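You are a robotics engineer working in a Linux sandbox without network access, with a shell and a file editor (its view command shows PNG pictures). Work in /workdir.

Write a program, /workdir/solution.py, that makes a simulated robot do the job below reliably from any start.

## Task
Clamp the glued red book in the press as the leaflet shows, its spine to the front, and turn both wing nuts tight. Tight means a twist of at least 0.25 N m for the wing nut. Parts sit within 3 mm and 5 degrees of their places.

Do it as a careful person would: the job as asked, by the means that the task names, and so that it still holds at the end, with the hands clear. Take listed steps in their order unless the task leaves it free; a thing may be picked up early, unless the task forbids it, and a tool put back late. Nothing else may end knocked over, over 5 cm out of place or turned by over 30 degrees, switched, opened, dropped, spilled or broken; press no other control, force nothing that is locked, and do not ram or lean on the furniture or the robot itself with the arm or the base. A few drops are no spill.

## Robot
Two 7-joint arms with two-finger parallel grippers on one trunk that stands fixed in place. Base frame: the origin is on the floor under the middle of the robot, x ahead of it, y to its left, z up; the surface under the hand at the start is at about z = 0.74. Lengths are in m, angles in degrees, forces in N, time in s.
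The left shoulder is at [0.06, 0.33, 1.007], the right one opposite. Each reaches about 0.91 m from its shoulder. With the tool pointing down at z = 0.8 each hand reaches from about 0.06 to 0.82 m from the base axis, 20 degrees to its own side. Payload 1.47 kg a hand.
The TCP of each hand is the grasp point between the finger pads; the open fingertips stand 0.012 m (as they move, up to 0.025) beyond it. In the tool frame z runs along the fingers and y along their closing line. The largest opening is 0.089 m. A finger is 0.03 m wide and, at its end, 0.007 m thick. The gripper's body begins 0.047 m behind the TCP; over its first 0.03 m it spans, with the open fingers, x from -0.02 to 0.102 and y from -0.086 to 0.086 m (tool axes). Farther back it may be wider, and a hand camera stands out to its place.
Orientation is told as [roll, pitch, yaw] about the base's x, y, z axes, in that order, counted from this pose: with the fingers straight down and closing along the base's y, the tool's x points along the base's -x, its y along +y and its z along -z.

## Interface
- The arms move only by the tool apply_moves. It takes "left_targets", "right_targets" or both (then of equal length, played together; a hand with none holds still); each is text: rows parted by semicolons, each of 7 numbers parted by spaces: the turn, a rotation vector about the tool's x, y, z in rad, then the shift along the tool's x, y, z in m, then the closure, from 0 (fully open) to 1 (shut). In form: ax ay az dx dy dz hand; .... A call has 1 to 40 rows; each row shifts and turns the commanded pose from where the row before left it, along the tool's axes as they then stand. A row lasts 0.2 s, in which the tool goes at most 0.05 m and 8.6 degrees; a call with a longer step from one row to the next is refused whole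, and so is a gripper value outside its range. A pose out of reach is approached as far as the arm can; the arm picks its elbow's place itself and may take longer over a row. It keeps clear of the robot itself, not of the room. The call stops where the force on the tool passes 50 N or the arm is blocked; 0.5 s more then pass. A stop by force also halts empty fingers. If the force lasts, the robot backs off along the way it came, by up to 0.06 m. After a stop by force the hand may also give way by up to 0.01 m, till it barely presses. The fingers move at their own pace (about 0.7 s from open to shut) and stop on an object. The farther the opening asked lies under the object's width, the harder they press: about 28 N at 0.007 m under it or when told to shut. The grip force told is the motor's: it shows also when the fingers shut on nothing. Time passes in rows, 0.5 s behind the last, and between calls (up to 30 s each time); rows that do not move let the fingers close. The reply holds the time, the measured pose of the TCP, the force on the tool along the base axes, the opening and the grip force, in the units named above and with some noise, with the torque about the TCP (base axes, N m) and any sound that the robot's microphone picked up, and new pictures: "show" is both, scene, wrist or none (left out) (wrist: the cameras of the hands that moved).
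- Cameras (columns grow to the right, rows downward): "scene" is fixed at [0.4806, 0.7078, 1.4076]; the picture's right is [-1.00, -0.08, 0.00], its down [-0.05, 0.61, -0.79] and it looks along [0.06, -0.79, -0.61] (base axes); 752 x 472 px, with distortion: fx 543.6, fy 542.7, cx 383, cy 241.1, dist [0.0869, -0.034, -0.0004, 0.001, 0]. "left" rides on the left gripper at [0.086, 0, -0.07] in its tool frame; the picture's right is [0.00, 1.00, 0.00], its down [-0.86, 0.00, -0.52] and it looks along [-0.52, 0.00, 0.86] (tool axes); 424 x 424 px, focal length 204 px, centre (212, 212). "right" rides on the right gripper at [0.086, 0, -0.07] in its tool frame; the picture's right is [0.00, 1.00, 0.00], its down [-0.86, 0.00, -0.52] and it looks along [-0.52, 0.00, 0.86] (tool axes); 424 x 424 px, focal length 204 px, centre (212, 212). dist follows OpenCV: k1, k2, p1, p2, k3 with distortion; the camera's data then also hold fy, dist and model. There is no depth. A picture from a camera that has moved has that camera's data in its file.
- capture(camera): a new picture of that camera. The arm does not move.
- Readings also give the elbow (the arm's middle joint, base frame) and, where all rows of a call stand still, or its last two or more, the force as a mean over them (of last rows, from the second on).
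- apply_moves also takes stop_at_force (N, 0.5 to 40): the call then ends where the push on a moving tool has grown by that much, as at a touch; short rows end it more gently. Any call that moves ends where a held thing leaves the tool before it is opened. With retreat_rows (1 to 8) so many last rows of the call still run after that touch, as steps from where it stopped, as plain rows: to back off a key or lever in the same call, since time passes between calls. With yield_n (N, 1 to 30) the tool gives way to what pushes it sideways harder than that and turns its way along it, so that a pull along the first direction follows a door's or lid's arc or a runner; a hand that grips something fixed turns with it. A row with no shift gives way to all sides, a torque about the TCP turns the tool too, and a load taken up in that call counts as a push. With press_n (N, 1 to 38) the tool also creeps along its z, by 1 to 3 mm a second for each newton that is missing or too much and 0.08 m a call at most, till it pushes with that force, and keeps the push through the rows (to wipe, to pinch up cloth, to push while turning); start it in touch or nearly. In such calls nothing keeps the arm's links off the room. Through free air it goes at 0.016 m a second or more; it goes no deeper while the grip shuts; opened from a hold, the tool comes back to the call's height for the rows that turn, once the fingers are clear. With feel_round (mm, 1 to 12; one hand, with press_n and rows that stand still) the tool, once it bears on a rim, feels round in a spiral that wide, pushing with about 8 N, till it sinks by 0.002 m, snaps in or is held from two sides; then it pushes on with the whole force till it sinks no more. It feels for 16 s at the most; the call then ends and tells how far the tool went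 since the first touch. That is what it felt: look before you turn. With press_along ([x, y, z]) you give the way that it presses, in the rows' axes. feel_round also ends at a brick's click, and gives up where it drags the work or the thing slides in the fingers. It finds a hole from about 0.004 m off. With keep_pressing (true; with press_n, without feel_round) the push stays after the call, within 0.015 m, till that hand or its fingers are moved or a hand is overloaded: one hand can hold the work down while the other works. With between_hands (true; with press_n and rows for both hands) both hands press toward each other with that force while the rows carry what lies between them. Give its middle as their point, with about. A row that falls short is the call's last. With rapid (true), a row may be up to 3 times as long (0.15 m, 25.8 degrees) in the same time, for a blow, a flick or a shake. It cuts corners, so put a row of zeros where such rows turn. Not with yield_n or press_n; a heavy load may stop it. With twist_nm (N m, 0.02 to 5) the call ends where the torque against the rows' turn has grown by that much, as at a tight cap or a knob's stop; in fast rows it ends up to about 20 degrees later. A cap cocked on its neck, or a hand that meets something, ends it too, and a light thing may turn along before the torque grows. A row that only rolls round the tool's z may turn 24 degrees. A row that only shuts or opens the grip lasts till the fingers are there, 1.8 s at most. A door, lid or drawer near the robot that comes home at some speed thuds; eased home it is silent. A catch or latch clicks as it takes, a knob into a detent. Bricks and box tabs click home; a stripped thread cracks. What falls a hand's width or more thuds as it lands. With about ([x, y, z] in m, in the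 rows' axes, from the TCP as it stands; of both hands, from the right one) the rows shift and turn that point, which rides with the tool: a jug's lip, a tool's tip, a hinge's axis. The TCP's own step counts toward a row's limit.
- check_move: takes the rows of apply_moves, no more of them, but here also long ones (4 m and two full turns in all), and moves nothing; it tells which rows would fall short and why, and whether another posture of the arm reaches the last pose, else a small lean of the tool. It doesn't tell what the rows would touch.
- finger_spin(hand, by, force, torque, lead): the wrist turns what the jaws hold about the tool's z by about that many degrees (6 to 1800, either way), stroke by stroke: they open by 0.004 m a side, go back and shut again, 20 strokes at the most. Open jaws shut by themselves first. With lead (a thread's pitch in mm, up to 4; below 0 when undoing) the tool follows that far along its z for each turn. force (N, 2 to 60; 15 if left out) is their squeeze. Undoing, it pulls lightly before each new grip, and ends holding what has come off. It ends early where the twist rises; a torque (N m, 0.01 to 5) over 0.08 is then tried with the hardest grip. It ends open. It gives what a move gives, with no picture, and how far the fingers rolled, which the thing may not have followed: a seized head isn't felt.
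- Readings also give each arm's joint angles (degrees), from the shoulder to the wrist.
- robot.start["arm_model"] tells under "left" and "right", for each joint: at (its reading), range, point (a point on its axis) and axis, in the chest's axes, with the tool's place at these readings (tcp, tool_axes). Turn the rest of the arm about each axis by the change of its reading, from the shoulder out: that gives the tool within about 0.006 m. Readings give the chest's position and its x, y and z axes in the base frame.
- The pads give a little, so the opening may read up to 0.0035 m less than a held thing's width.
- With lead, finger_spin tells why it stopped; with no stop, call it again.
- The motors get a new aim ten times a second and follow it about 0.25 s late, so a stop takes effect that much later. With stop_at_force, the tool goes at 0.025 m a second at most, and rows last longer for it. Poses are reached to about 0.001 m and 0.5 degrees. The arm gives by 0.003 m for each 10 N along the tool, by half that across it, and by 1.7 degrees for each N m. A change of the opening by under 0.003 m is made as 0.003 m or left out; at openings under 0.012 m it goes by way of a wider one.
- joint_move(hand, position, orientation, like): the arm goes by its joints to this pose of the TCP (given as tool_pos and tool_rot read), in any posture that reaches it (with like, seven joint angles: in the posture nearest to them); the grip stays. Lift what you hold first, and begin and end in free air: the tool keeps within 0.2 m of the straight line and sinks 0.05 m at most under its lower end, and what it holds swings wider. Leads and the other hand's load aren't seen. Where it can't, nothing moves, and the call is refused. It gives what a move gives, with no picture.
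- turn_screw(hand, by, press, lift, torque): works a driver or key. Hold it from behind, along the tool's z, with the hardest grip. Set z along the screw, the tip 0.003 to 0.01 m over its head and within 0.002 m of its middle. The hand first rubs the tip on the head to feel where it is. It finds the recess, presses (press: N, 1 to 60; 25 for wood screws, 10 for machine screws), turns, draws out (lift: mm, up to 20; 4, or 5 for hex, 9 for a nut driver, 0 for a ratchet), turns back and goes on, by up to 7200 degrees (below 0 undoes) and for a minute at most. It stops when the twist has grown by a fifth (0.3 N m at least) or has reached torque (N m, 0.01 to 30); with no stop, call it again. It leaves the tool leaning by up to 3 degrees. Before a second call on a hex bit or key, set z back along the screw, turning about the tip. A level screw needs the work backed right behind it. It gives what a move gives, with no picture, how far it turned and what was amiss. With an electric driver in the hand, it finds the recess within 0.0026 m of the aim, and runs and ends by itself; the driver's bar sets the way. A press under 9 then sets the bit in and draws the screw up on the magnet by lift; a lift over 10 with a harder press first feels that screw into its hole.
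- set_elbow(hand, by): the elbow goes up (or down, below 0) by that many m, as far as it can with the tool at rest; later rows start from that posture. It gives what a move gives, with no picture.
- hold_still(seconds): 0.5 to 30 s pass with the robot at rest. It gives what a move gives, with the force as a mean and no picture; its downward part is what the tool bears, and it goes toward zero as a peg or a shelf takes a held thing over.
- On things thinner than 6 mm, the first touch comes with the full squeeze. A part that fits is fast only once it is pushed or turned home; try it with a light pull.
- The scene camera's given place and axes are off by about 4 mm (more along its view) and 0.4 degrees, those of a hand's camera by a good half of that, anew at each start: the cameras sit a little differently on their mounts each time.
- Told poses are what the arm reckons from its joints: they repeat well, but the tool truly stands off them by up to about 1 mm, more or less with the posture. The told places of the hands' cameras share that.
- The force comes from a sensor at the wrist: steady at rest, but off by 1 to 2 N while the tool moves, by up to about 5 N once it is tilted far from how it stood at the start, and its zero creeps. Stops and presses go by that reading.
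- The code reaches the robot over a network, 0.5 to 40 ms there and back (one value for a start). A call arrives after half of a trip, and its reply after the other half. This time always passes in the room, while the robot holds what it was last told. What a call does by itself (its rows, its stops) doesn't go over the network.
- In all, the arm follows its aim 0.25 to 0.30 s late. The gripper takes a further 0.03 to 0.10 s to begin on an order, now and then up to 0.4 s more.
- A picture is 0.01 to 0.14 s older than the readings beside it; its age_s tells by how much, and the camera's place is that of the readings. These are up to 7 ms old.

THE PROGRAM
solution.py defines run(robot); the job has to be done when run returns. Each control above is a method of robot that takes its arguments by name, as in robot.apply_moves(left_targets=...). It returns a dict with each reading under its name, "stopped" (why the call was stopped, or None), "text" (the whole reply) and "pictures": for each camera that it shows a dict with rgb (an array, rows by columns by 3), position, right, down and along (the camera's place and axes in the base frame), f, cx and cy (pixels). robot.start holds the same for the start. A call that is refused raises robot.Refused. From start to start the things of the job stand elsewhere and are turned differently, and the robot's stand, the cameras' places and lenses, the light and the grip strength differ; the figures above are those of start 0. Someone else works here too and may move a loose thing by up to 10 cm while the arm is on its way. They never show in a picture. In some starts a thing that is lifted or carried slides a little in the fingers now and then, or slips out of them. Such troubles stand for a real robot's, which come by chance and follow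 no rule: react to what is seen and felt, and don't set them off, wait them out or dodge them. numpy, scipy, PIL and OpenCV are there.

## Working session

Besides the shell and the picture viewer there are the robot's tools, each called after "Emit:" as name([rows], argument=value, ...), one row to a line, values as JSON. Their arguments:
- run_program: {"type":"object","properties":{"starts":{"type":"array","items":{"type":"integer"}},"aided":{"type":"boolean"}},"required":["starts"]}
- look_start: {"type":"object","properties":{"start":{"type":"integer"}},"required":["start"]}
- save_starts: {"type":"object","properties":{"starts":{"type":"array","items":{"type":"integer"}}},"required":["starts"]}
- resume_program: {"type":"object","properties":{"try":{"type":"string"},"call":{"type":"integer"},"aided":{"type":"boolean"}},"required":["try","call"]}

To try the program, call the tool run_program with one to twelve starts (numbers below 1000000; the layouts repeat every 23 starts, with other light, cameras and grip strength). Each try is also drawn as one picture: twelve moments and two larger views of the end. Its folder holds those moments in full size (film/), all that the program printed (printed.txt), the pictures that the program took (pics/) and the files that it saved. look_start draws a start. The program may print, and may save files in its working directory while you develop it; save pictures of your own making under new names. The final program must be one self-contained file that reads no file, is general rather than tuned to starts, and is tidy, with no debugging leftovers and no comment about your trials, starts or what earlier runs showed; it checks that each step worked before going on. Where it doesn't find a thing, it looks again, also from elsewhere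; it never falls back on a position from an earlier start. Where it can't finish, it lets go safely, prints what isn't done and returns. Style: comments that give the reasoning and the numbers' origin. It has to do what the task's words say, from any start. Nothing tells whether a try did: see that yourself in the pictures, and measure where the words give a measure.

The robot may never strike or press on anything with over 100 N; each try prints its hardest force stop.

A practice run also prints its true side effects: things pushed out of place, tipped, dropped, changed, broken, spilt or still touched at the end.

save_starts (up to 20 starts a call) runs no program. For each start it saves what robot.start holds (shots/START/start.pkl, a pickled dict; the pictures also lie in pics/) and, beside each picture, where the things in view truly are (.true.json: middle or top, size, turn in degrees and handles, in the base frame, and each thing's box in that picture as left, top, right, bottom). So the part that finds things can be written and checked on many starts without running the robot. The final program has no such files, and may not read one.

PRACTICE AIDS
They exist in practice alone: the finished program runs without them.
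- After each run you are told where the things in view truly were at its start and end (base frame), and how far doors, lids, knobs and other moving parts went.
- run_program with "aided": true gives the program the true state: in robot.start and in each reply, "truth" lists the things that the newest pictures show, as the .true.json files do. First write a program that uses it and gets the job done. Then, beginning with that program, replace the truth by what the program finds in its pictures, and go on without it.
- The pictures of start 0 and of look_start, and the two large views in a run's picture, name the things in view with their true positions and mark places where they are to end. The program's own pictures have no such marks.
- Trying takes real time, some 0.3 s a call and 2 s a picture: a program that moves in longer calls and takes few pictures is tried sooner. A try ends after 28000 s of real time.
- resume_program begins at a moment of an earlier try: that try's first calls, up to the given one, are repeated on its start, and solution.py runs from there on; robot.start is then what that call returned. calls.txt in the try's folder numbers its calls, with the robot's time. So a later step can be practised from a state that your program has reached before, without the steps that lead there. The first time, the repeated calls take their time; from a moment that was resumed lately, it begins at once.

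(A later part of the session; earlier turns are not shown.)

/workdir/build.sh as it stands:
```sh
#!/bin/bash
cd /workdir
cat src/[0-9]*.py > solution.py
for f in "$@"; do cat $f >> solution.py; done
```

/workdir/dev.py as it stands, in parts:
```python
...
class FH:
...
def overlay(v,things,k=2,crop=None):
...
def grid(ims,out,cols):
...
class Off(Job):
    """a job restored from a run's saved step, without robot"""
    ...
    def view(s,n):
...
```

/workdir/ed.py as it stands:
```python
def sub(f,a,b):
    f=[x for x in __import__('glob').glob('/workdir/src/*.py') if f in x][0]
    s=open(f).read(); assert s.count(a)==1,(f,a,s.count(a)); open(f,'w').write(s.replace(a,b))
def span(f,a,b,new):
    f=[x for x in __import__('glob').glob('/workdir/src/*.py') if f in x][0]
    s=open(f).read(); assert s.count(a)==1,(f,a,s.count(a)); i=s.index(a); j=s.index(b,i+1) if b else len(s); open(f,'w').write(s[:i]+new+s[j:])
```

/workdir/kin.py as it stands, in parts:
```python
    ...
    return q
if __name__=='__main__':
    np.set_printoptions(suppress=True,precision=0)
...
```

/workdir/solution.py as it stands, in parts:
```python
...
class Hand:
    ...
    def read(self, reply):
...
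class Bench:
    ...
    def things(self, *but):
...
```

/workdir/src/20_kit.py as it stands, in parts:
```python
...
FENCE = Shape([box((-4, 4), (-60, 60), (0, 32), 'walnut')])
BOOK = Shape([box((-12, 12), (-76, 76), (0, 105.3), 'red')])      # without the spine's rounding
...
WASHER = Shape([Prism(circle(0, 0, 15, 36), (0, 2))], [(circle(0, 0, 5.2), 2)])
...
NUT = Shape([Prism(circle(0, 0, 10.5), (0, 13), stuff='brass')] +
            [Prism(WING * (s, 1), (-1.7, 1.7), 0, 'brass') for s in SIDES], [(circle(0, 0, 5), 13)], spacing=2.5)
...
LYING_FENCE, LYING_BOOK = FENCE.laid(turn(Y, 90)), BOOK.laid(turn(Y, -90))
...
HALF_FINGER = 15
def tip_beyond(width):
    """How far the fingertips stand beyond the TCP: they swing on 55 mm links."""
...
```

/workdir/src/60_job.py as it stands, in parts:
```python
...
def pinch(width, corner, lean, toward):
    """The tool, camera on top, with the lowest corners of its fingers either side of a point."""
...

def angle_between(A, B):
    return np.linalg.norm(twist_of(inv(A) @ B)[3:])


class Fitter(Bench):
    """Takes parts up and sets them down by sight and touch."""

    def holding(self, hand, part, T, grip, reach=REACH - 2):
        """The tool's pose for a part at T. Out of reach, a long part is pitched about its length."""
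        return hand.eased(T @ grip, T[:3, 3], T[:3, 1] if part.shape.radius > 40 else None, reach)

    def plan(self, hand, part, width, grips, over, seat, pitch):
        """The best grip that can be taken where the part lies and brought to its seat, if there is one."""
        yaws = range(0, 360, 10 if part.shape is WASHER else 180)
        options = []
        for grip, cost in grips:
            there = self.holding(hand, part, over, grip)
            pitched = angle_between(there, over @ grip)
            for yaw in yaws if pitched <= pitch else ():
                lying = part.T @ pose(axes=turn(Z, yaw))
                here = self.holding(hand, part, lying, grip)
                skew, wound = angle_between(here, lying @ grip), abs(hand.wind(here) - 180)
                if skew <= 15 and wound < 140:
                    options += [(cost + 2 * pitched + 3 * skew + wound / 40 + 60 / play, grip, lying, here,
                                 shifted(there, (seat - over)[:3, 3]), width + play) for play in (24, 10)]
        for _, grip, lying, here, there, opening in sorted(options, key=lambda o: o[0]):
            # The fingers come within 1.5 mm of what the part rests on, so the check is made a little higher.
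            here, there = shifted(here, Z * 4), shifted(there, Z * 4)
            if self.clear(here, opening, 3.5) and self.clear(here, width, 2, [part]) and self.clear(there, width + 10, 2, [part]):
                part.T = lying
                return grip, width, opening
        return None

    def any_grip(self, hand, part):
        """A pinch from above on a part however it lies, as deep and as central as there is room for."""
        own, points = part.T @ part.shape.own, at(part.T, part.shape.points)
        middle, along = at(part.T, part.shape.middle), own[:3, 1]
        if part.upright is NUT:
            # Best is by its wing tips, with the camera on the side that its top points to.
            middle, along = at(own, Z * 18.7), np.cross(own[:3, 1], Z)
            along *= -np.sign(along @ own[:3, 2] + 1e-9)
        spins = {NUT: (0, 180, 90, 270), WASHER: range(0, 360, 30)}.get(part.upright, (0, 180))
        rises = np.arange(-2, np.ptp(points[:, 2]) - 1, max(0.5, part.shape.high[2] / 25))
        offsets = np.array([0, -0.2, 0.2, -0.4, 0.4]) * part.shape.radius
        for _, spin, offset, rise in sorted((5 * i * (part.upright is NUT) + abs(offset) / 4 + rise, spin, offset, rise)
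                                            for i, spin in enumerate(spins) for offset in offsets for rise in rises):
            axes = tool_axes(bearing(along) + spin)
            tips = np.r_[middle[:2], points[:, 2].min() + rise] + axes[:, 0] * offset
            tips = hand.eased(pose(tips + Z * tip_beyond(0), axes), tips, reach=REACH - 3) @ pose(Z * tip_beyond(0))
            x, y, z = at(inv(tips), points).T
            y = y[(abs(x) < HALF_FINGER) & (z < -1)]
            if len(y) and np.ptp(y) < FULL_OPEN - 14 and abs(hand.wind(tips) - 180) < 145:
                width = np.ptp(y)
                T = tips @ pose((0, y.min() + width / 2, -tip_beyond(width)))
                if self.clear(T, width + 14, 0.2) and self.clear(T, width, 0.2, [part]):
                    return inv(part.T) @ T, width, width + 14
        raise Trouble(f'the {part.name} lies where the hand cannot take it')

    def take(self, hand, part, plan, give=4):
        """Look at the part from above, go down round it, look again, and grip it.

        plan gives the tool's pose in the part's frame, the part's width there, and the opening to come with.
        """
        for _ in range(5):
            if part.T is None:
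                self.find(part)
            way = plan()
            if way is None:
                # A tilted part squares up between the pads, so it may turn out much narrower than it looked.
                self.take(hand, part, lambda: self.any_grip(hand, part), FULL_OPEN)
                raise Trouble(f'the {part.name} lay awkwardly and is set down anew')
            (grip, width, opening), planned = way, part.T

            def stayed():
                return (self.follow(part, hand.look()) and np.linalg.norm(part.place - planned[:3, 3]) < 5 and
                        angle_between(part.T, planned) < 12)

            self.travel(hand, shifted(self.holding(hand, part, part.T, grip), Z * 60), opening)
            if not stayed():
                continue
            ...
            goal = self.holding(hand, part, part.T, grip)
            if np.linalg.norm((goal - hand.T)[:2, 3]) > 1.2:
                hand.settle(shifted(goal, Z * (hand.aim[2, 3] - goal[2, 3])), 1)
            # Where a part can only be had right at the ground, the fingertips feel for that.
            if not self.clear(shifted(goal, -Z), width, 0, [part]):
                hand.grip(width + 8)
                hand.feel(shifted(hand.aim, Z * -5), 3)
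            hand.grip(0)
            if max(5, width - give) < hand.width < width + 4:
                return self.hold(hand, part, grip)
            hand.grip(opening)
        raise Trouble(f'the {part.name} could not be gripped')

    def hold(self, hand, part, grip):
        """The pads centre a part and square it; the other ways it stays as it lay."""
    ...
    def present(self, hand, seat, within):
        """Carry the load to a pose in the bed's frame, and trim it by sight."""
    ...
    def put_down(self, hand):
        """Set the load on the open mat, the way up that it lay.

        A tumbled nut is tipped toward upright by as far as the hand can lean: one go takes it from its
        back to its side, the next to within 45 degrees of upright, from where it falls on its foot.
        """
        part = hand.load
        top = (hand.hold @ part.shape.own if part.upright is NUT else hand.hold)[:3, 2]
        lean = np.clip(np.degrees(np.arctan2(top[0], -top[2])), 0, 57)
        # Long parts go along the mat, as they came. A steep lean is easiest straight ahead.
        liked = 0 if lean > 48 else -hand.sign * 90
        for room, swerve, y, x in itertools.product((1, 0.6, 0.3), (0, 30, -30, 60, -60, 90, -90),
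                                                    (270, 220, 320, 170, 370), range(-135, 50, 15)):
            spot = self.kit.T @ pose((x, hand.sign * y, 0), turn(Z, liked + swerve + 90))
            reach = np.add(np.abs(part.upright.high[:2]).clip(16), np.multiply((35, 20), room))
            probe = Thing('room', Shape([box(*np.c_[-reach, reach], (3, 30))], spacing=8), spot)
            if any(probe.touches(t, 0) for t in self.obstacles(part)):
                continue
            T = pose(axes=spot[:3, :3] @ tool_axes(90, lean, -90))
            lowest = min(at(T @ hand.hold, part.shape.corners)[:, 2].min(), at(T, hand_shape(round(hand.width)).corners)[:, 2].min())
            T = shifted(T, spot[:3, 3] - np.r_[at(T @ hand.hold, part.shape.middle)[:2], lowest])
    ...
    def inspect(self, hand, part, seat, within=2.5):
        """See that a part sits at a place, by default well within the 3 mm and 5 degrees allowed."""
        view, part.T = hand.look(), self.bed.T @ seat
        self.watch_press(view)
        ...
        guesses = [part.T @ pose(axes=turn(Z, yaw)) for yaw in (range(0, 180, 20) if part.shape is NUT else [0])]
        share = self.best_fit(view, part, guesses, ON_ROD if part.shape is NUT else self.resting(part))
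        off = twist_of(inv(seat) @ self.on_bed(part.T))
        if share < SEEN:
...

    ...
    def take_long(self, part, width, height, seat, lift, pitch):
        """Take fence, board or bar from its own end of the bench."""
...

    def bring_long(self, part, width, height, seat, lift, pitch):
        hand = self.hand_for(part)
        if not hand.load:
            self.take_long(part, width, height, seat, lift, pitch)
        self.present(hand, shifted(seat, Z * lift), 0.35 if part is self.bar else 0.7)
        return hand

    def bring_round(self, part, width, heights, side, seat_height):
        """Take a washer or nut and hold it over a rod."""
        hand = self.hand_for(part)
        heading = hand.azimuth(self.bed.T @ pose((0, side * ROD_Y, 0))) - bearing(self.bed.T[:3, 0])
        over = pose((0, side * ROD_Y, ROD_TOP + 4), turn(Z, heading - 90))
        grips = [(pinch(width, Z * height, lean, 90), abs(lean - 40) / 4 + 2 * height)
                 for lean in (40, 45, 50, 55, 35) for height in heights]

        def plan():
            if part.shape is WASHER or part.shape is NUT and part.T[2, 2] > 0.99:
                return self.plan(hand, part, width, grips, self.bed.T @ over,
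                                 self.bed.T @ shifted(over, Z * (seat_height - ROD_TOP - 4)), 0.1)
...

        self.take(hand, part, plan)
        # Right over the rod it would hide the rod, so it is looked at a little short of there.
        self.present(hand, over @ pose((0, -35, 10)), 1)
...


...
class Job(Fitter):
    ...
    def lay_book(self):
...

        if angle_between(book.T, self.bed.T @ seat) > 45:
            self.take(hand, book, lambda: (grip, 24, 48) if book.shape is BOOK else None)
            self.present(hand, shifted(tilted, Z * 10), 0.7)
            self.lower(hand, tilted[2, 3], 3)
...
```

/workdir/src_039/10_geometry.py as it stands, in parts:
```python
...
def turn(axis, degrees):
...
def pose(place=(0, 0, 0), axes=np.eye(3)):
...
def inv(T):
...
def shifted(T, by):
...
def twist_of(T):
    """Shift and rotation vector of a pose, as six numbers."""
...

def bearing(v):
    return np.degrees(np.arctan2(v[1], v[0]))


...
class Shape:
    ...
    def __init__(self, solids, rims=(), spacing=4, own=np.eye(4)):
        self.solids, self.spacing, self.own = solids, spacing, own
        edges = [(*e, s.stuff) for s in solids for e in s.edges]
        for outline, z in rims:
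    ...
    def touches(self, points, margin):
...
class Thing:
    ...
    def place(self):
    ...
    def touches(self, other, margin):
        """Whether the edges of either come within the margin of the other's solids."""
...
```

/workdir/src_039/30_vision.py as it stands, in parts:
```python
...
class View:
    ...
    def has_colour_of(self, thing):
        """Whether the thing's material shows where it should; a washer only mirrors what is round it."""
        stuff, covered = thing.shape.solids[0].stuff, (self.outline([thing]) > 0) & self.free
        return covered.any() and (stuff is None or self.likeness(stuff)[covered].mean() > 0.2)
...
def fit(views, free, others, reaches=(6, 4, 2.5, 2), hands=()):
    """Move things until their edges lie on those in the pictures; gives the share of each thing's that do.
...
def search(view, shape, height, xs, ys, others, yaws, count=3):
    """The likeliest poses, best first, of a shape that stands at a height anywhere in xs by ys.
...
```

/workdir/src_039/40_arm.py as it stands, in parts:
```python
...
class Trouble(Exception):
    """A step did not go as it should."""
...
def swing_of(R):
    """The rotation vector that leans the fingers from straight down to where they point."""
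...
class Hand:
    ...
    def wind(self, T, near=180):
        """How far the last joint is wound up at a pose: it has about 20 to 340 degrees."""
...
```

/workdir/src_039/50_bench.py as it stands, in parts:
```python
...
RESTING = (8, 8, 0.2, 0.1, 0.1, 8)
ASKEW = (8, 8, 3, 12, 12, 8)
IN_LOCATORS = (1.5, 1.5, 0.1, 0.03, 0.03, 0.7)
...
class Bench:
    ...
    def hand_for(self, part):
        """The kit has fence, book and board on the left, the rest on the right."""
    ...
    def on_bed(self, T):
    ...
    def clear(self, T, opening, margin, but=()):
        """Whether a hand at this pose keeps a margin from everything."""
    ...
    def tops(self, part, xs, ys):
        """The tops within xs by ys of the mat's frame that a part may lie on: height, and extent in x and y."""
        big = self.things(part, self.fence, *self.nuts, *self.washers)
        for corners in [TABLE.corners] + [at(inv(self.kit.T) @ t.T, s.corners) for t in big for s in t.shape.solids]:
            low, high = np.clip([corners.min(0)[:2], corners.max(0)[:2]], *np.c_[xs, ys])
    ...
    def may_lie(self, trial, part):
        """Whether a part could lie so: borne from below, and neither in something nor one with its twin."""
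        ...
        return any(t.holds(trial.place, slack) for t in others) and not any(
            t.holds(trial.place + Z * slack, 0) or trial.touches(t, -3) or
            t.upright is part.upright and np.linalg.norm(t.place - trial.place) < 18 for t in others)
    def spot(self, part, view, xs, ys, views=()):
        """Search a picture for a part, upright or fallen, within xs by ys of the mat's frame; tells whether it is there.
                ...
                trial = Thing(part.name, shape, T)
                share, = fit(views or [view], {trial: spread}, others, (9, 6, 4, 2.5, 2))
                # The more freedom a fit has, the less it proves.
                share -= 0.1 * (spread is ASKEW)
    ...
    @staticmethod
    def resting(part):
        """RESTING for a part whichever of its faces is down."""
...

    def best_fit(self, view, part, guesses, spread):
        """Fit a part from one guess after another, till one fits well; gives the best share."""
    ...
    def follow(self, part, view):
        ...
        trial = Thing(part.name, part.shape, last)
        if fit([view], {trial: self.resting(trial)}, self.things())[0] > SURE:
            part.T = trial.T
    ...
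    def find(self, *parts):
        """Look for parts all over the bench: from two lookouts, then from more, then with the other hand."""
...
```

```bash
cd /workdir; diff -rq src src_039; grep -n "def any_grip\|def put_down\|def take_long\|put_back\|stand_nut\|origin" src/*.py; ./build.sh dbg.py; python3 -c "import ast;ast.parse(open('solution.py').read())" && echo ok
python3 - <<'E'
from dev import *
j=Off('039_start206',47)
ims=[]
for n in (52,55):
    v=j.view(n); ims.append(overlay(v,j.things(j.fence),2))
grid(ims,'v/s.png',2)
E
```

```text
Files src/20_kit.py and src_039/20_kit.py differ
Files src/60_job.py and src_039/60_job.py differ
src/60_job.py:44:    def any_grip(self, hand, part):
src/60_job.py:153:    def put_down(self, hand):
src/60_job.py:206:    def take_long(self, part, width, height, seat, lift, pitch):
ok
```

View /workdir/v/s.png

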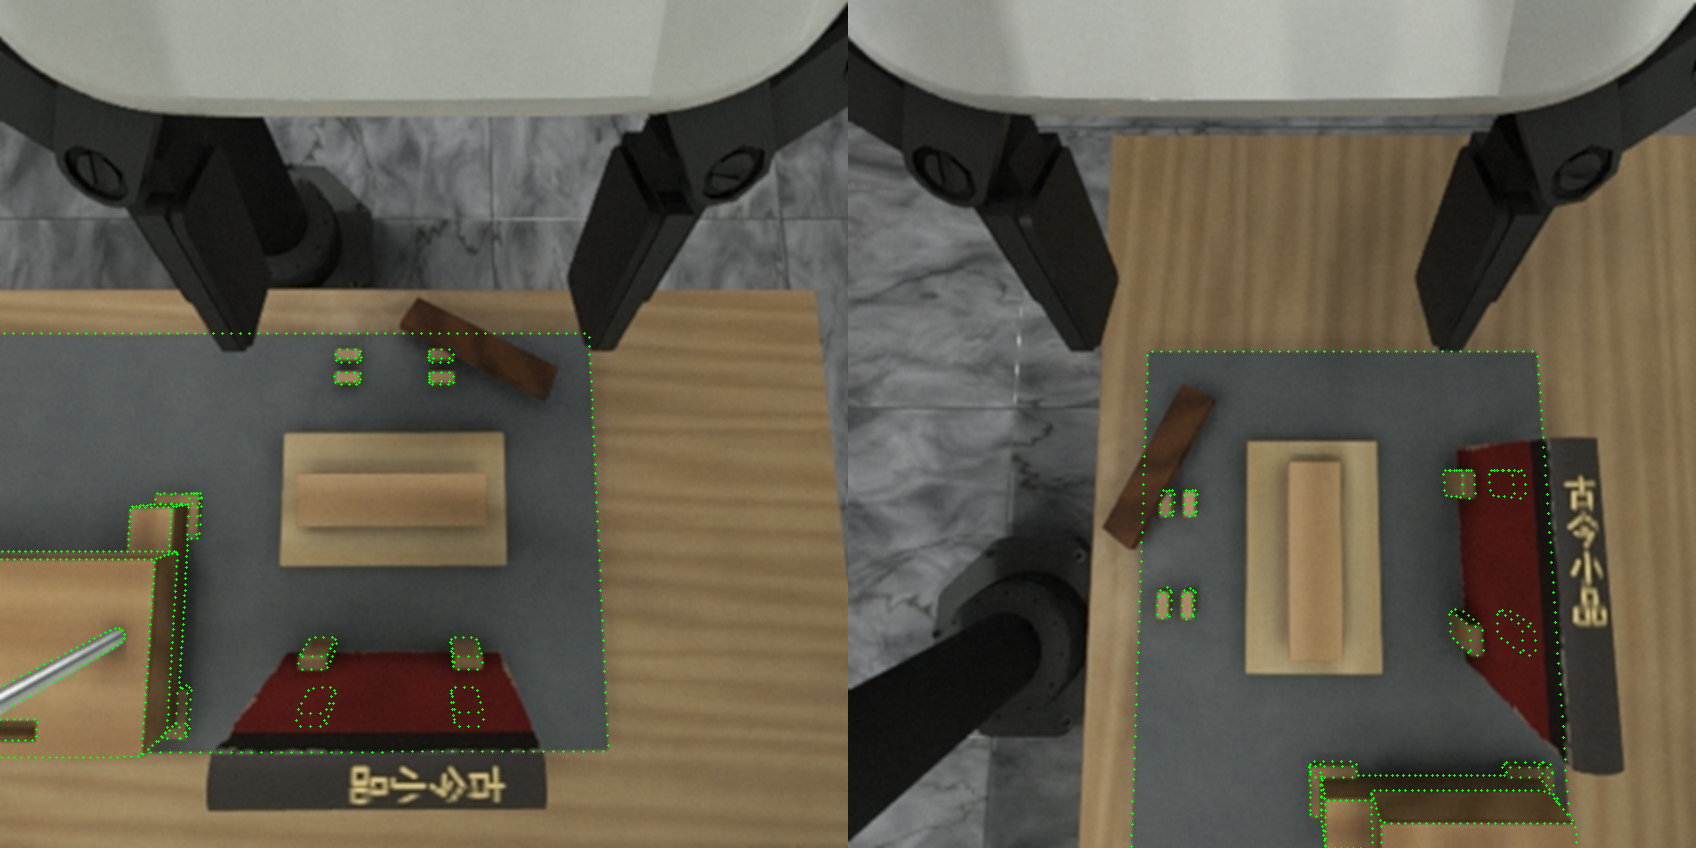

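```bash
cd /workdir; python3 - <<'E'
from dev import *
import time
j=Off('039_start206',47)
V={n:j.view(n) for n in (52,55,59,63)}
for p in (j.book,j.board): print(j.spot(p,V[52],(-300,150),(-520,520),[V[52],V[55]]))
others=j.things(j.fence)
for shape in (FENCE,LYING_FENCE):
  for n in (52,55):
    fs=search(V[n],shape,j.kit.place[2],(j.kit.place[0]-260,j.kit.place[0]-100),(j.kit.place[1]+250,j.kit.place[1]+420),[t for t in others if t is not j.kit],np.arange(-90,90,9))
    for sc,T in fs[:2]:
      for vs in ((52,55),(52,55,59),(52,55,63)):
        for sp,reps in ((ASKEW,1),((8,8,6,20,20,8),1),((8,8,6,20,20,8),2)):
            t=Thing('f',shape,T)
            for _ in range(reps): sh,=fit([V[k] for k in vs],{t:sp},others,(9,6,4,2.5,2))
            print(shape is FENCE,n,round(sc,2),vs,sp[2],reps,round(sh,2),twist_of(j.on_bed(t.T)),round(np.degrees(np.arccos(t.T[2,2]))),j.may_lie(t,j.fence))
E
```

```text
True
True
True 52 1.25 (52, 55) 3 1 0.35 [-186.77  330.03   -0.94   -6.24  -24.69  -24.75] 25 False
True 52 1.25 (52, 55) 6 1 0.75 [-177.2   325.53  -12.72  -16.98  -67.29  -21.33] 69 False
True 52 1.25 (52, 55) 6 2 0.83 [-178.04  327.37   -8.54  -16.24  -62.63  -23.63] 64 False
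True 52 1.25 (52, 55, 59) 3 1 0.51 [-186.22  332.3    -8.81   -6.47  -35.38  -27.07] 36 False
True 52 1.25 (52, 55, 59) 6 1 0.33 [-184.    329.83  -10.25   -5.85  -24.74  -27.69] 25 False
True 52 1.25 (52, 55, 59) 6 2 0.66 [-176.71  326.54   -6.83  -15.7   -64.56  -23.06] 66 False
True 52 1.25 (52, 55, 63) 3 1 0.35 [-186.77  330.03   -0.94   -6.24  -24.69  -24.75] 25 False
True 52 1.25 (52, 55, 63) 6 1 0.75 [-177.2   325.53  -12.72  -16.98  -67.29  -21.33] 69 False
True 52 1.25 (52, 55, 63) 6 2 0.83 [-178.04  327.37   -8.54  -16.24  -62.63  -23.63] 64 False
True 52 0.91 (52, 55) 3 1 0.34 [-175.93  340.61   -0.68   -1.21  -27.93  -30.56] 28 False
True 52 0.91 (52, 55) 6 1 0.36 [-179.86  342.37   -2.73    1.71  -33.5   -33.34] 33 False
True 52 0.91 (52, 55) 6 2 0.34 [-177.27  330.37   -5.57    6.62  -22.37  -33.38] 23 False
True 52 0.91 (52, 55, 59) 3 1 0.35 [-172.47  344.47    2.7    -9.36  -27.85  -26.45] 29 True
True 52 0.91 (52, 55, 59) 6 1 0.34 [-172.75  344.56    6.11   -7.49  -26.9   -26.64] 28 True
True 52 0.91 (52, 55, 59) 6 2 0.35 [-173.45  337.84   -3.81  -20.95  -46.58  -21.82] 51 False
True 52 0.91 (52, 55, 63) 3 1 0.34 [-175.93  340.61   -0.68   -1.21  -27.93  -30.56] 28 False
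True 52 0.91 (52, 55, 63) 6 1 0.36 [-179.86  342.37   -2.73    1.71  -33.5   -33.34] 33 False
True 52 0.91 (52, 55, 63) 6 2 0.34 [-177.27  330.37   -5.57    6.62  -22.37  -33.38] 23 False
True 55 1.12 (52, 55) 3 1 0.49 [-182.24  330.79    0.01    7.11    2.55  -28.56] 7 False
True 55 1.12 (52, 55) 6 1 0.35 [-189.79  332.05   -8.35   -2.17  -13.41  -27.96] 13 False
True 55 1.12 (52, 55) 6 2 0.54 [-186.    330.03  -17.39  -10.93  -32.36  -25.32] 34 False
True 55 1.12 (52, 55, 59) 3 1 0.31 [-182.1   332.51   -5.28    6.63  -15.6   -35.54] 17 False
True 55 1.12 (52, 55, 59) 6 1 0.43 [-181.77  329.05  -14.04   -9.55  -43.89  -23.82] 44 False
True 55 1.12 (52, 55, 59) 6 2 0.81 [-178.32  327.2    -8.17  -15.44  -60.65  -24.14] 62 False
True 55 1.12 (52, 55, 63) 3 1 0.49 [-182.24  330.79    0.01    7.11    2.55  -28.56] 7 False
True 55 1.12 (52, 55, 63) 6 1 0.35 [-189.79  332.05   -8.35   -2.17  -13.41  -27.96] 13 False
True 55 1.12 (52, 55, 63) 6 2 0.54 [-186.    330.03  -17.39  -10.93  -32.36  -25.32] 34 False
True 55 0.85 (52, 55) 3 1 0.24 [-187.66  345.77   -0.19   -5.25  -14.96  -30.77] 16 True
True 55 0.85 (52, 55) 6 1 0.37 [-170.15  342.94    0.65   -5.1   -43.85  -30.62] 44 False
True 55 0.85 (52, 55) 6 2 0.34 [-171.22  335.71    5.02    1.44  -38.05  -35.94] 37 False
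True 55 0.85 (52, 55, 59) 3 1 0.32 [-186.59  348.     -4.16   -5.45  -18.6   -25.02] 19 False
True 55 0.85 (52, 55, 59) 6 1 0.31 [-179.52  345.94   -1.19   -6.16  -29.64  -24.85] 30 False
True 55 0.85 (52, 55, 59) 6 2 0.52 [-169.99  339.59   -9.95  -12.16  -57.68  -27.41] 58 False
True 55 0.85 (52, 55, 63) 3 1 0.24 [-187.66  345.77   -0.19   -5.25  -14.96  -30.77] 16 True
True 55 0.85 (52, 55, 63) 6 1 0.37 [-170.15  342.94    0.65   -5.1   -43.85  -30.62] 44 False
True 55 0.85 (52, 55, 63) 6 2 0.34 [-171.22  335.71    5.02    1.44  -38.05  -35.94] 37 False
False 52 1.37 (52, 55) 3 1 0.75 [-188.74  332.56    1.77   -3.84  -13.63  -27.44] 14 False
False 52 1.37 (52, 55) 6 1 0.78 [-188.33  332.38    3.09   -4.02  -14.08  -27.39] 14 False
False 52 1.37 (52, 55) 6 2 0.77 [-188.39  332.35    3.18   -3.64  -14.38  -27.48] 15 False
False 52 1.37 (52, 55, 59) 3 1 0.73 [-188.84  332.43    1.76   -2.48  -13.3   -27.9 ] 13 False
False 52 1.37 (52, 55, 59) 6 1 0.73 [-188.8   332.34    1.98   -2.22  -13.49  -28.06] 13 False
False 52 1.37 (52, 55, 59) 6 2 0.74 [-188.84  332.3     2.34   -2.06  -13.74  -28.07] 14 False
False 52 1.37 (52, 55, 63) 3 1 0.75 [-188.74  332.56    1.77   -3.84  -13.63  -27.44] 14 False
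False 52 1.37 (52, 55, 63) 6 1 0.78 [-188.33  332.38    3.09   -4.02  -14.08  -27.39] 14 False
False 52 1.37 (52, 55, 63) 6 2 0.77 [-188.39  332.35    3.18   -3.64  -14.38  -27.48] 15 False
False 52 0.95 (52, 55) 3 1 0.5 [-175.6   360.12   -1.25   -1.9   -12.94  -28.14] 13 False
False 52 0.95 (52, 55) 6 1 0.49 [-175.68  359.94   -1.55   -2.69  -12.66  -27.74] 13 False
False 52 0.95 (52, 55) 6 2 0.49 [-175.63  360.48   -1.9    -4.2   -12.3   -26.99] 13 False
False 52 0.95 (52, 55, 59) 3 1 0.5 [-177.06  356.26    0.15   -5.28  -12.42  -26.58] 13 False
False 52 0.95 (52, 55, 59) 6 1 0.51 [-176.85  355.93    1.4    -3.04  -13.02  -27.59] 13 True
False 52 0.95 (52, 55, 59) 6 2 0.51 [-175.04  360.27    0.03   -4.81  -12.6   -26.9 ] 13 False
False 52 0.95 (52, 55, 63) 3 1 0.5 [-175.6   360.12   -1.25   -1.9   -12.94  -28.14] 13 False
False 52 0.95 (52, 55, 63) 6 1 0.49 [-175.68  359.94   -1.55   -2.69  -12.66  -27.74] 13 False
False 52 0.95 (52, 55, 63) 6 2 0.49 [-175.63  360.48   -1.9    -4.2   -12.3   -26.99] 13 False
False 55 1.52 (52, 55) 3 1 0.75 [-188.76  332.56    1.69   -3.76  -13.69  -27.49] 14 False
False 55 1.52 (52, 55) 6 1 0.78 [-188.61  332.5     2.78   -3.74  -14.12  -27.5 ] 14 False
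False 55 1.52 (52, 55) 6 2 0.77 [-188.43  332.31    3.11   -3.56  -14.37  -27.53] 15 False
False 55 1.52 (52, 55, 59) 3 1 0.73 [-188.89  332.45    1.73   -2.54  -13.3   -27.85] 13 False
False 55 1.52 (52, 55, 59) 6 1 0.73 [-188.71  332.29    2.11   -2.23  -13.59  -28.05] 14 False
False 55 1.52 (52, 55, 59) 6 2 0.73 [-188.79  332.39    2.34   -2.2   -13.65  -27.96] 14 False
False 55 1.52 (52, 55, 63) 3 1 0.75 [-188.76  332.56    1.69   -3.76  -13.69  -27.49] 14 False
False 55 1.52 (52, 55, 63) 6 1 0.78 [-188.61  332.5     2.78   -3.74  -14.12  -27.5 ] 14 False
False 55 1.52 (52, 55, 63) 6 2 0.77 [-188.43  332.31    3.11   -3.56  -14.37  -27.53] 15 False
False 55 1.08 (52, 55) 3 1 0.5 [-175.32  360.18   -1.27   -3.24  -12.5   -27.43] 13 False
False 55 1.08 (52, 55) 6 1 0.58 [-175.46  360.49   -2.5    -4.49  -13.14  -26.81] 14 False
False 55 1.08 (52, 55) 6 2 0.5 [-175.54  360.5    -1.75   -4.04  -12.42  -27.11] 13 False
False 55 1.08 (52, 55, 59) 3 1 0.52 [-176.96  355.85    0.64   -3.67  -12.66  -27.49] 13 False
False 55 1.08 (52, 55, 59) 6 1 0.53 [-176.8   355.92    1.09   -3.21  -12.93  -27.64] 13 True
False 55 1.08 (52, 55, 59) 6 2 0.51 [-175.08  360.33   -0.08   -4.72  -12.54  -26.95] 13 False
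False 55 1.08 (52, 55, 63) 3 1 0.5 [-175.32  360.18   -1.27   -3.24  -12.5   -27.43] 13 False
False 55 1.08 (52, 55, 63) 6 1 0.58 [-175.46  360.49   -2.5    -4.49  -13.14  -26.81] 14 False
False 55 1.08 (52, 55, 63) 6 2 0.5 [-175.54  360.5    -1.75   -4.04  -12.42  -27.11] 13 False
```

```bash
cd /workdir; python3 - <<'E'
from ed import *
span('60_', '    def plan(self, hand, part, width', '    def any_grip(self', '''    def best_grip(self, hand, part, width, grips, over, seat, pitch):
        """The best of some grips that can be taken where the part lies and brought to its seat, if any can."""
        yaws = range(0, 360, 10 if part.shape is WASHER else 180)
        options = []
        for grip, cost in grips:
            there = self.holding(hand, part, over, grip)
            pitched = angle_between(there, over @ grip)
            for yaw in yaws if pitched <= pitch else ():
                lying = part.T @ pose(axes=turn(Z, yaw))
                here = self.holding(hand, part, lying, grip)
                skew, wound = angle_between(here, lying @ grip), abs(hand.wind(here) - 180)
                if skew <= 15 and wound < 140:
                    options += [(cost + 2 * pitched + 3 * skew + wound / 40 + 60 / play, grip, lying, here,
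                                 shifted(there, (seat - over)[:3, 3]), width + play) for play in (24, 10)]
        for _, grip, lying, here, there, opening in sorted(options, key=lambda o: o[0]):
            # The fingers come within 1.5 mm of what the part rests on, so the check is made a little higher.
            here, there = shifted(here, Z * 4), shifted(there, Z * 4)
            if self.clear(here, opening, 3.5) and self.clear(here, width, 2, [part]) and self.clear(there, width + 10, 2, [part]):
                part.T = lying
                return grip, width, opening
        return None

''')
span('60_', '    def take(self, hand, part, plan', '            (grip, width, opening), planned', '''    def take(self, hand, part, stance, plan):
        """Look at the part from above, go down round it, look again, and grip it.

        plan gives the tool's pose in the part's frame, the part's width there, and the opening to come
        with. It holds for one stance, within 8 degrees of level; only a washer may be more askew.
        With no stance given it holds however the part lies.
        """
        for _ in range(5):
            if part.T is None:
                self.find(part)
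            suits = stance is None or part.shape is stance and (stance is WASHER or tilt_of(part.T) < 8)
            way = suits and plan()
            if not way:
                self.take(hand, part, None, lambda: self.any_grip(hand, part))
                raise Trouble(f'the {part.name} lay awkwardly and is set down anew')
''')
sub('60_', """            if max(5, width - give) < hand.width < width + 4:
""", """            # A tilted part squares up between the pads, and may turn out much narrower than it looked.
            if (width - 4 if stance else 5) < hand.width < width + 4:
""")
span('60_', '    def take_long(self', '    def bring_round(', '''    def bring_long(self, part, width, height, seat, lift, pitch):
        """Take fence, board or bar from its own end of the bench and hold it over its seat."""
        hand, over = self.hand_for(part), shifted(seat, Z * lift)
        grips = [(pinch(width, np.array([0, hand.sign * (offset + 15 * np.cos(np.radians(2 * lean))), height]),
                        lean, -hand.sign * 90), offset / 8 + abs(lean - 30) / 4)
                 for lean in (30, 38, 45, 20, 10) for offset in (0, 20, 40, 60) if offset < part.shape.high[1] / 2]
        if not hand.load:
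            self.take(hand, part, part.shape,
                      lambda: self.best_grip(hand, part, width, grips, self.bed.T @ over, self.bed.T @ seat, pitch))
        self.present(hand, over, 0.35 if part is self.bar else 0.7)
        return hand

''')
span('60_', '\n        def plan():\n            if part.shape is WASHER', '        # Right over the rod', '''        seat = shifted(over, Z * (seat_height - over[2, 3]))
        self.take(hand, part, part.upright,
                  lambda: self.best_grip(hand, part, width, grips, self.bed.T @ over, self.bed.T @ seat, 0.1))
''')
sub('60_', """            self.take(hand, book, lambda: (grip, 24, 48) if book.shape is BOOK else None)
""", """            self.take(hand, book, BOOK, lambda: book.T[1, 1] > 0.7 and self.clear(book.T @ grip, 48, 3) and (grip, 24, 48))
""")
sub('60_', """        top = (hand.hold @ part.shape.own if part.upright is NUT else hand.hold)[:3, 2]
        lean = np.clip(np.degrees(np.arctan2(top[0], -top[2])), 0, 57)
""", """        x, _, z = (hand.hold @ part.shape.own)[:3, 2]
        lean = np.clip(np.degrees(np.arctan2(x, -z) if part.upright is NUT else np.arcsin(hand.hold[0, 2])), 0, 57)
""")
sub('60_', """def angle_between(A, B):
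    return np.linalg.norm(twist_of(inv(A) @ B)[3:])


""", "")
sub('10_', """def bearing(v):""", """def angle_between(A, B):
    return np.linalg.norm(twist_of(inv(A) @ B)[3:])


def tilt_of(T):
    return np.degrees(np.arccos(min(T[2, 2], 1)))


def bearing(v):""")
sub('50_', "ASKEW = (8, 8, 3, 12, 12, 8)", "ASKEW = (8, 8, 6, 20, 20, 8)")
sub('50_', """        big = self.things(part, self.fence, *self.nuts, *self.washers)
""", """        # On a thing of its own wood a part could not be told from that thing.
        big = [t for t in self.things(self.fence, *self.nuts, *self.washers) if t.shape.main_stuff != part.shape.main_stuff]
""")
sub('10_', "        self.solids, self.spacing, self.own = solids, spacing, own\n", "        self.solids, self.spacing, self.own, self.main_stuff = solids, spacing, own, solids[0].stuff\n")
sub('30_', "thing.shape.solids[0].stuff, (self", "thing.shape.main_stuff, (self")
sub('50_', "trial.touches(t, -3) or", "trial.touches(t, -2.5 - min(slack / 3, 6)) or")
sub('50_', """                share, = fit(views or [view], {trial: spread}, others, (9, 6, 4, 2.5, 2))
""", """                for _ in range(2 if spread is ASKEW else 1):
                    share, = fit(views or [view], {trial: spread}, others, (9, 6, 4, 2.5, 2))
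""")
span('50_', '    def resting(part):', '    def best_fit(', '''    def leeway(part):
        """RESTING for a part whichever of its faces is down, ASKEW if none is within 4 degrees of that."""
        up = abs(part.T[2, :3])
        if up.max() < np.cos(np.radians(4)):
            return ASKEW
        return (np.reshape(RESTING, (2, 3)) @ np.eye(3)[np.argsort(up, kind='stable')]).ravel()

''')
sub('50_', "self.resting(trial)", "self.leeway(trial)")
sub('60_', "self.resting(part)", "self.leeway(part)")
E
./build.sh; python3 - <<'E'
from dev import *
import time
j=Off('039_start206',47)
for h in j.hands:
    h.__class__=type('H',(FH,),{k:getattr(Hand,k) for k in ('azimuth','stretch','eased','wind')}); h.shoulder=np.array([60,h.sign*330,1007.]); h.load=None
V={n:j.view(n) for n in (52,55,59,63)}
for p in (j.book,j.board,j.fence):
    t=time.time(); print(j.spot(p,V[52],(-300,150),(-520,520),[V[52],V[55]]),p.shape is p.upright,twist_of(j.on_bed(p.T)),tilt_of(p.T),time.time()-t)
for p in j.parts:
    t=time.time(); h=j.hand_for(p)
    try:
        g,w,o=j.any_grip(h,p); T=p.T@g
        print(p.name,round(w,1),j.on_bed(T)[:3,3]+j.on_bed(T)[:3,2]*tip_beyond(w),round(h.wind(T)),swing_of(T[:3,:3]),round(time.time()-t,2))
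        h.load,h.hold,h.width=p,inv(g),w; T0=p.T
        j.travel=lambda h,T,o=None: print('   ->',twist_of(j.on_bed(T@h.hold)),swing_of(T[:3,:3]),round(h.wind(T)),round(time.time()-t,2))
        h.feel=lambda *a:0; j.let_go=lambda h:0
        j.put_down(h); p.T=T0
    except Trouble as e: print(e,time.time()-t); h.load=None
E
```

```text
True True [ 40.05 269.85   0.25   0.07  -0.25   0.3 ] 0.1472678726832738 1.594172716140747
True True [-79.94 270.13   0.11   0.05  -0.12   0.07] 0.015044273827283969 4.1015260219573975
True False [-188.45  332.33    3.06   -3.5   -14.36  -27.53] 14.562943132802662 1.8401365280151367
book 24.0 [ 39.72 269.79  36.09] 90 [-0. -0.  0.] 0.08
there is no room to set the book down 2.230910301208496
pressing board 35.5 [-79.96 270.12   9.53] 90 [-0.  0.  0.] 0.03
   -> [-75.08 269.97  30.14   0.    -0.01  -0.  ] [-0.05  0.1   0.  ] 90 0.94
cross bar 38.0 [  18.45 -364.11    0.66] 268 [-0.  0.  0.] 0.02
   -> [  29.92 -320.02   30.04   -0.01    0.07 -180.  ] [-0.05  0.1   0.  ] 97 0.11
fence 33.0 [-183.56  343.82    0.5 ] 52 [ 0.  0. -0.] 0.05
there is no room to set the fence down 2.0475172996520996
wing nut 52.0 [-118.62 -206.82    0.83] 91 [ 0. -0.  0.] 0.03
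   -> [-135.08 -270.03   30.02   -0.      0.    -90.  ] [-0.04  0.1   0.  ] 105 0.04
wing nut 52.0 [-120.94 -341.99    0.79] 297 [-0.  0.  0.] 0.02
   -> [-135.08 -270.03   30.02   -0.      0.    -90.  ] [-0.04  0.1   0.  ] 104 0.02
washer 30.1 [ -56.57 -219.89    6.15] 197 [ 0. -0.  0.] 0.03
   -> [-135.06 -270.03   32.06   -0.     -0.     90.  ] [-0.04  0.1   0.  ] 104 0.04
washer 30.1 [ -56.53 -320.43    6.18] 187 [ 0. -0.  0.] 0.01
   -> [-135.06 -270.03   32.06    0.      0.     90.  ] [-0.04  0.1   0.  ] 104 0.01
```

```bash
cd /workdir; python3 - <<'E'
from ed import *
sub('60_', "        rises = np.arange(-2, np.ptp(points[:, 2]) - 1, max(0.5, part.shape.high[2] / 25))\n", "        height = np.ptp(points[:, 2])\n        rises = np.arange(max(-2, height - 35), height - 1, 0.5 if height < 5 else 1)\n")
sub('60_', "(abs(x) < HALF_FINGER) & (z < -1)]", "(abs(x) < HALF_FINGER) & (z < 1)]")
sub('60_', """(0, 30, -30, 60, -60, 90, -90),
                                                    (270, 220, 320, 170, 370), range(-135, 50, 15)):""", """(0, 30, -30, 60, -60, 90, -90),
                                                    (270, 220, 320, 170, 380, 120), range(45, -170, -15)):""")
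E
cat > t6.py <<'E'
from dev import *
import time,sys
def arm(j):
    for h in j.hands:
        h.__class__=type('H',(FH,),{k:getattr(Hand,k) for k in ('azimuth','stretch','eased','wind')}); h.shoulder=np.array([60,h.sign*330,1007.]); h.load=None
def test(j):
  for p in j.parts:
    t=time.time(); h=j.hand_for(p)
    try:
        g,w,o=j.any_grip(h,p); T=p.T@g
        s=f"{p.name[:8]:8s} w{w:.0f} z{(j.on_bed(T)[:3,3]+j.on_bed(T)[:3,2]*tip_beyond(w))[2]:.1f} wind {h.wind(T):.0f} lean {np.linalg.norm(swing_of(T[:3,:3])):.0f}"
        h.load,h.hold,h.width=p,inv(g),w; T0=p.T
        j.travel=lambda h,T,o=None: print(s,'->',j.on_bed(T@h.hold)[:3,3].round(),round(bearing((T@h.hold)[:3,0])),round(h.wind(T)),round(time.time()-t,1))
        h.feel=lambda *a:0; j.let_go=lambda h:0
        j.put_down(h); p.T=T0
    except Trouble as e: print(e,time.time()-t); h.load=None
if __name__=='__main__':
  for r in sys.argv[1:]:
    st=int(sorted(glob.glob(f'runs/{r}/s*.pkl'))[0][-7:-4]); j=Off(r,st); arm(j); print(r,j.kit.place); test(j)
E
./build.sh; python3 t6.py 039_start200 039_start203 039_start205 039_start206 | sed 's/  */ /g'
```

```text
039_start200 [685.75 -34.88 748.89]
book w24 z70.3 wind 98 lean 0 -> [-165. 120. 30.] 0 118 1.2
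pressing w35 z11.6 wind 80 lean 0 -> [-75. 320. 30.] 0 95 0.1
cross ba w38 z1.1 wind 271 lean 0 -> [ 45. -320. 30.] 180 88 0.1
fence w8 z19.2 wind 202 lean 0 -> [-135. 120. 30.] 180 116 0.3
wing nut w52 z1.0 wind 85 lean 0 -> [-135. -270. 30.] -90 93 0.1
wing nut w52 z1.0 wind 231 lean 0 -> [-135. -270. 30.] 90 93 0.0
washer w30 z6.2 wind 188 lean 0 -> [-120. -270. 32.] 90 93 0.1
washer w30 z6.3 wind 177 lean 0 -> [-120. -270. 32.] 90 93 0.0
039_start203 [684.44 65.5 747.92]
book w24 z70.3 wind 90 lean 0 -> [-60. 380. 30.] 60 138 1.6
pressing w35 z11.7 wind 68 lean 0 -> [-75. 270. 30.] 0 89 0.0
cross ba w38 z1.0 wind 280 lean 0 -> [ 45. -320. 30.] 180 97 0.1
fence w8 z0.8 wind 89 lean 0 -> [-150. 380. 30.] 60 136 0.6
wing nut w52 z0.9 wind 277 lean 0 -> [-135. -320. 30.] 90 99 0.1
wing nut w52 z0.9 wind 200 lean 0 -> [-135. -270. 30.] 90 104 0.0
washer w30 z6.2 wind 197 lean 0 -> [ -45. -170. 32.] 90 111 0.1
washer w30 z6.2 wind 188 lean 0 -> [ -45. -380. 32.] 90 92 0.1
039_start205 [735.66 16.34 749. ]
book w24 z70.3 wind 94 lean 1 -> [-61. 379. 30.] 60 144 1.6
pressing w35 z11.8 wind 81 lean 0 -> [-75. 270. 30.] 0 94 0.0
cross ba w38 z1.0 wind 275 lean 0 -> [ 30. -320. 30.] -180 92 0.1
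fence w8 z0.8 wind 107 lean 0 -> [-165. 120. 30.] 30 141 1.2
wing nut w52 z1.0 wind 194 lean 0 -> [-135. -220. 30.] 90 103 0.1
wing nut w52 z1.0 wind 246 lean 0 -> [-135. -320. 30.] 90 93 0.1
washer w30 z6.2 wind 191 lean 0 -> [ -45. -170. 32.] 90 106 0.1
washer w30 z6.1 wind 183 lean 0 -> [ -45. -380. 32.] 90 87 0.1
039_start206 [684.54 63.88 749.19]
book w24 z70.4 wind 90 lean 0 -> [-165. 120. 30.] 0 108 1.2
pressing w35 z11.9 wind 90 lean 0 -> [-75. 270. 30.] 0 90 0.0
cross ba w38 z1.0 wind 268 lean 0 -> [ 45. -320. 30.] 180 96 0.1
fence w8 z0.8 wind 65 lean 0 -> [-165. 120. 30.] 30 138 0.3
wing nut w52 z0.8 wind 91 lean 0 -> [-135. -270. 30.] -90 105 0.0
wing nut w52 z0.8 wind 297 lean 0 -> [-135. -270. 30.] -90 104 0.0
washer w30 z6.1 wind 197 lean 0 -> [-120. -270. 32.] 90 104 0.0
washer w30 z6.2 wind 187 lean 0 -> [-120. -270. 32.] 90 104 0.0
```

```bash
cd /workdir; ls runs | head -14; ls v | head -40; ls runs/001*/pics runs/002*/pics 2>/dev/null | grep png | head -30
```

```text
003_start3
004_start3
005_start1
006_start1
007_start1
008_start1
009_start0
010_start1
011_start1
012_start1
013_start1
014_start1
015_start1
016_start1
a.png
b.png
c.png
s.png
```

```bash
cd /workdir; python3 - <<'E'
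import cv2,glob,numpy as np
fs=[f for f in sorted(glob.glob('runs/00[3-5]*/pics/*.png')) if 'scene' not in f]
print(len(fs))
ims=[cv2.resize(cv2.imread(f)[::-1,::-1],(212,212)) for f in fs[:24]]
for i,im in enumerate(ims): cv2.putText(im,str(i),(5,20),0,.7,(0,255,255),2)
while len(ims)%8: ims.append(ims[0]*0)
cv2.imwrite('v/s.png',np.vstack([np.hstack(ims[i:i+8]) for i in range(0,len(ims),8)]))
print(list(enumerate(f[5:] for f in fs[:24])))
E
```

```text
48
[(0, '003_start3/pics/000_left.png'), (1, '003_start3/pics/000_right.png'), (2, '004_start3/pics/000_left.png'), (3, '004_start3/pics/000_right.png'), (4, '004_start3/pics/002_right.png'), (5, '004_start3/pics/004_right.png'), (6, '004_start3/pics/006_right.png'), (7, '004_start3/pics/009_right.png'), (8, '004_start3/pics/011_right.png'), (9, '004_start3/pics/013_right.png'), (10, '004_start3/pics/015_right.png'), (11, '004_start3/pics/017_right.png'), (12, '004_start3/pics/019_right.png'), (13, '004_start3/pics/022_right.png'), (14, '004_start3/pics/026_right.png'), (15, '004_start3/pics/028_right.png'), (16, '004_start3/pics/030_right.png'), (17, '004_start3/pics/032_right.png'), (18, '004_start3/pics/035_right.png'), (19, '004_start3/pics/037_right.png'), (20, '005_start1/pics/000_left.png'), (21, '005_start1/pics/000_right.png'), (22, '005_start1/pics/002_right.png'), (23, '005_start1/pics/004_right.png')]
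```

View /workdir/v/s.png

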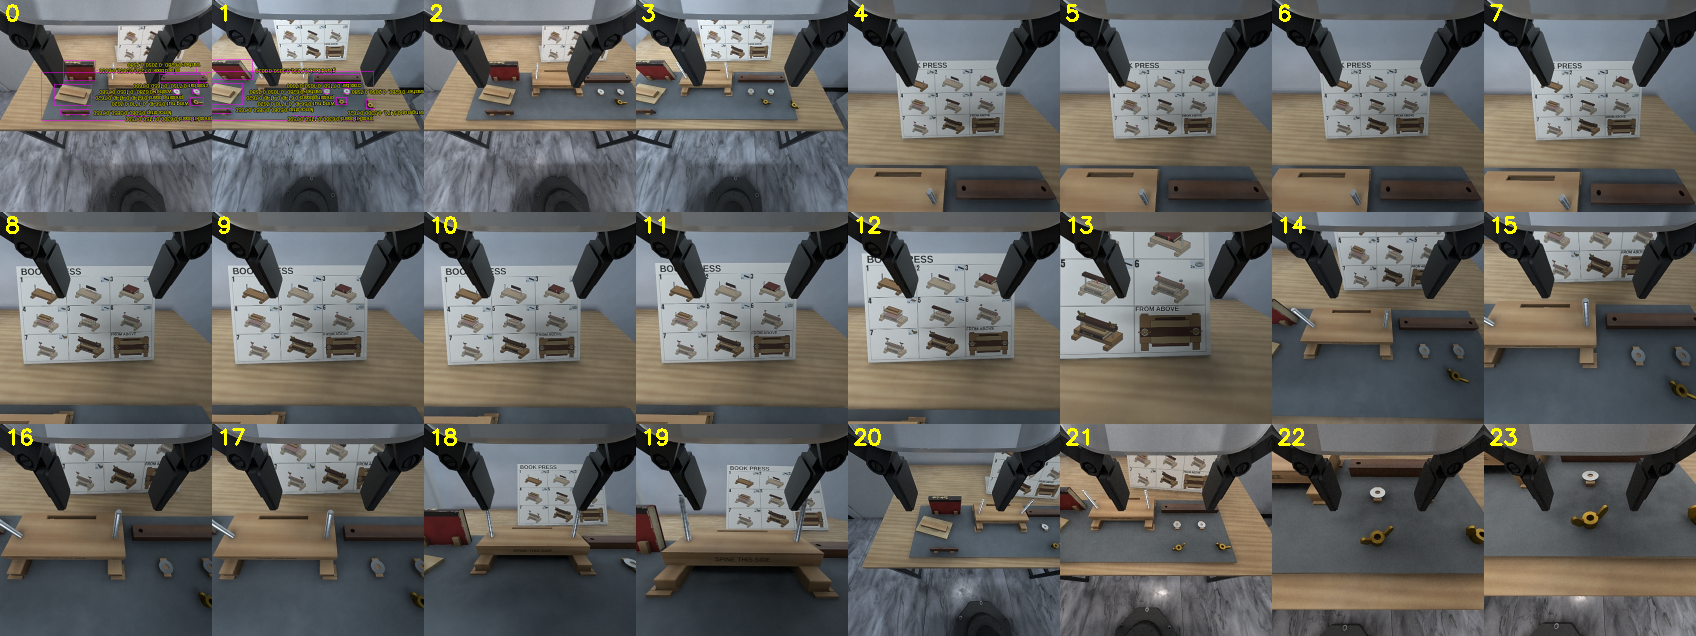

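```bash
cd /workdir; python3 - <<'E'
import cv2,glob,numpy as np
a=cv2.imread('runs/004_start3/pics/022_right.png')[::-1,::-1][30:290,0:260]
b=cv2.imread('runs/004_start3/pics/019_right.png')[::-1,::-1][95:225,190:320]
cv2.imwrite('v/s.png',np.hstack([cv2.resize(x,(700,700),interpolation=cv2.INTER_CUBIC) for x in (a,b)]))
E
```

```text
(no output)
```

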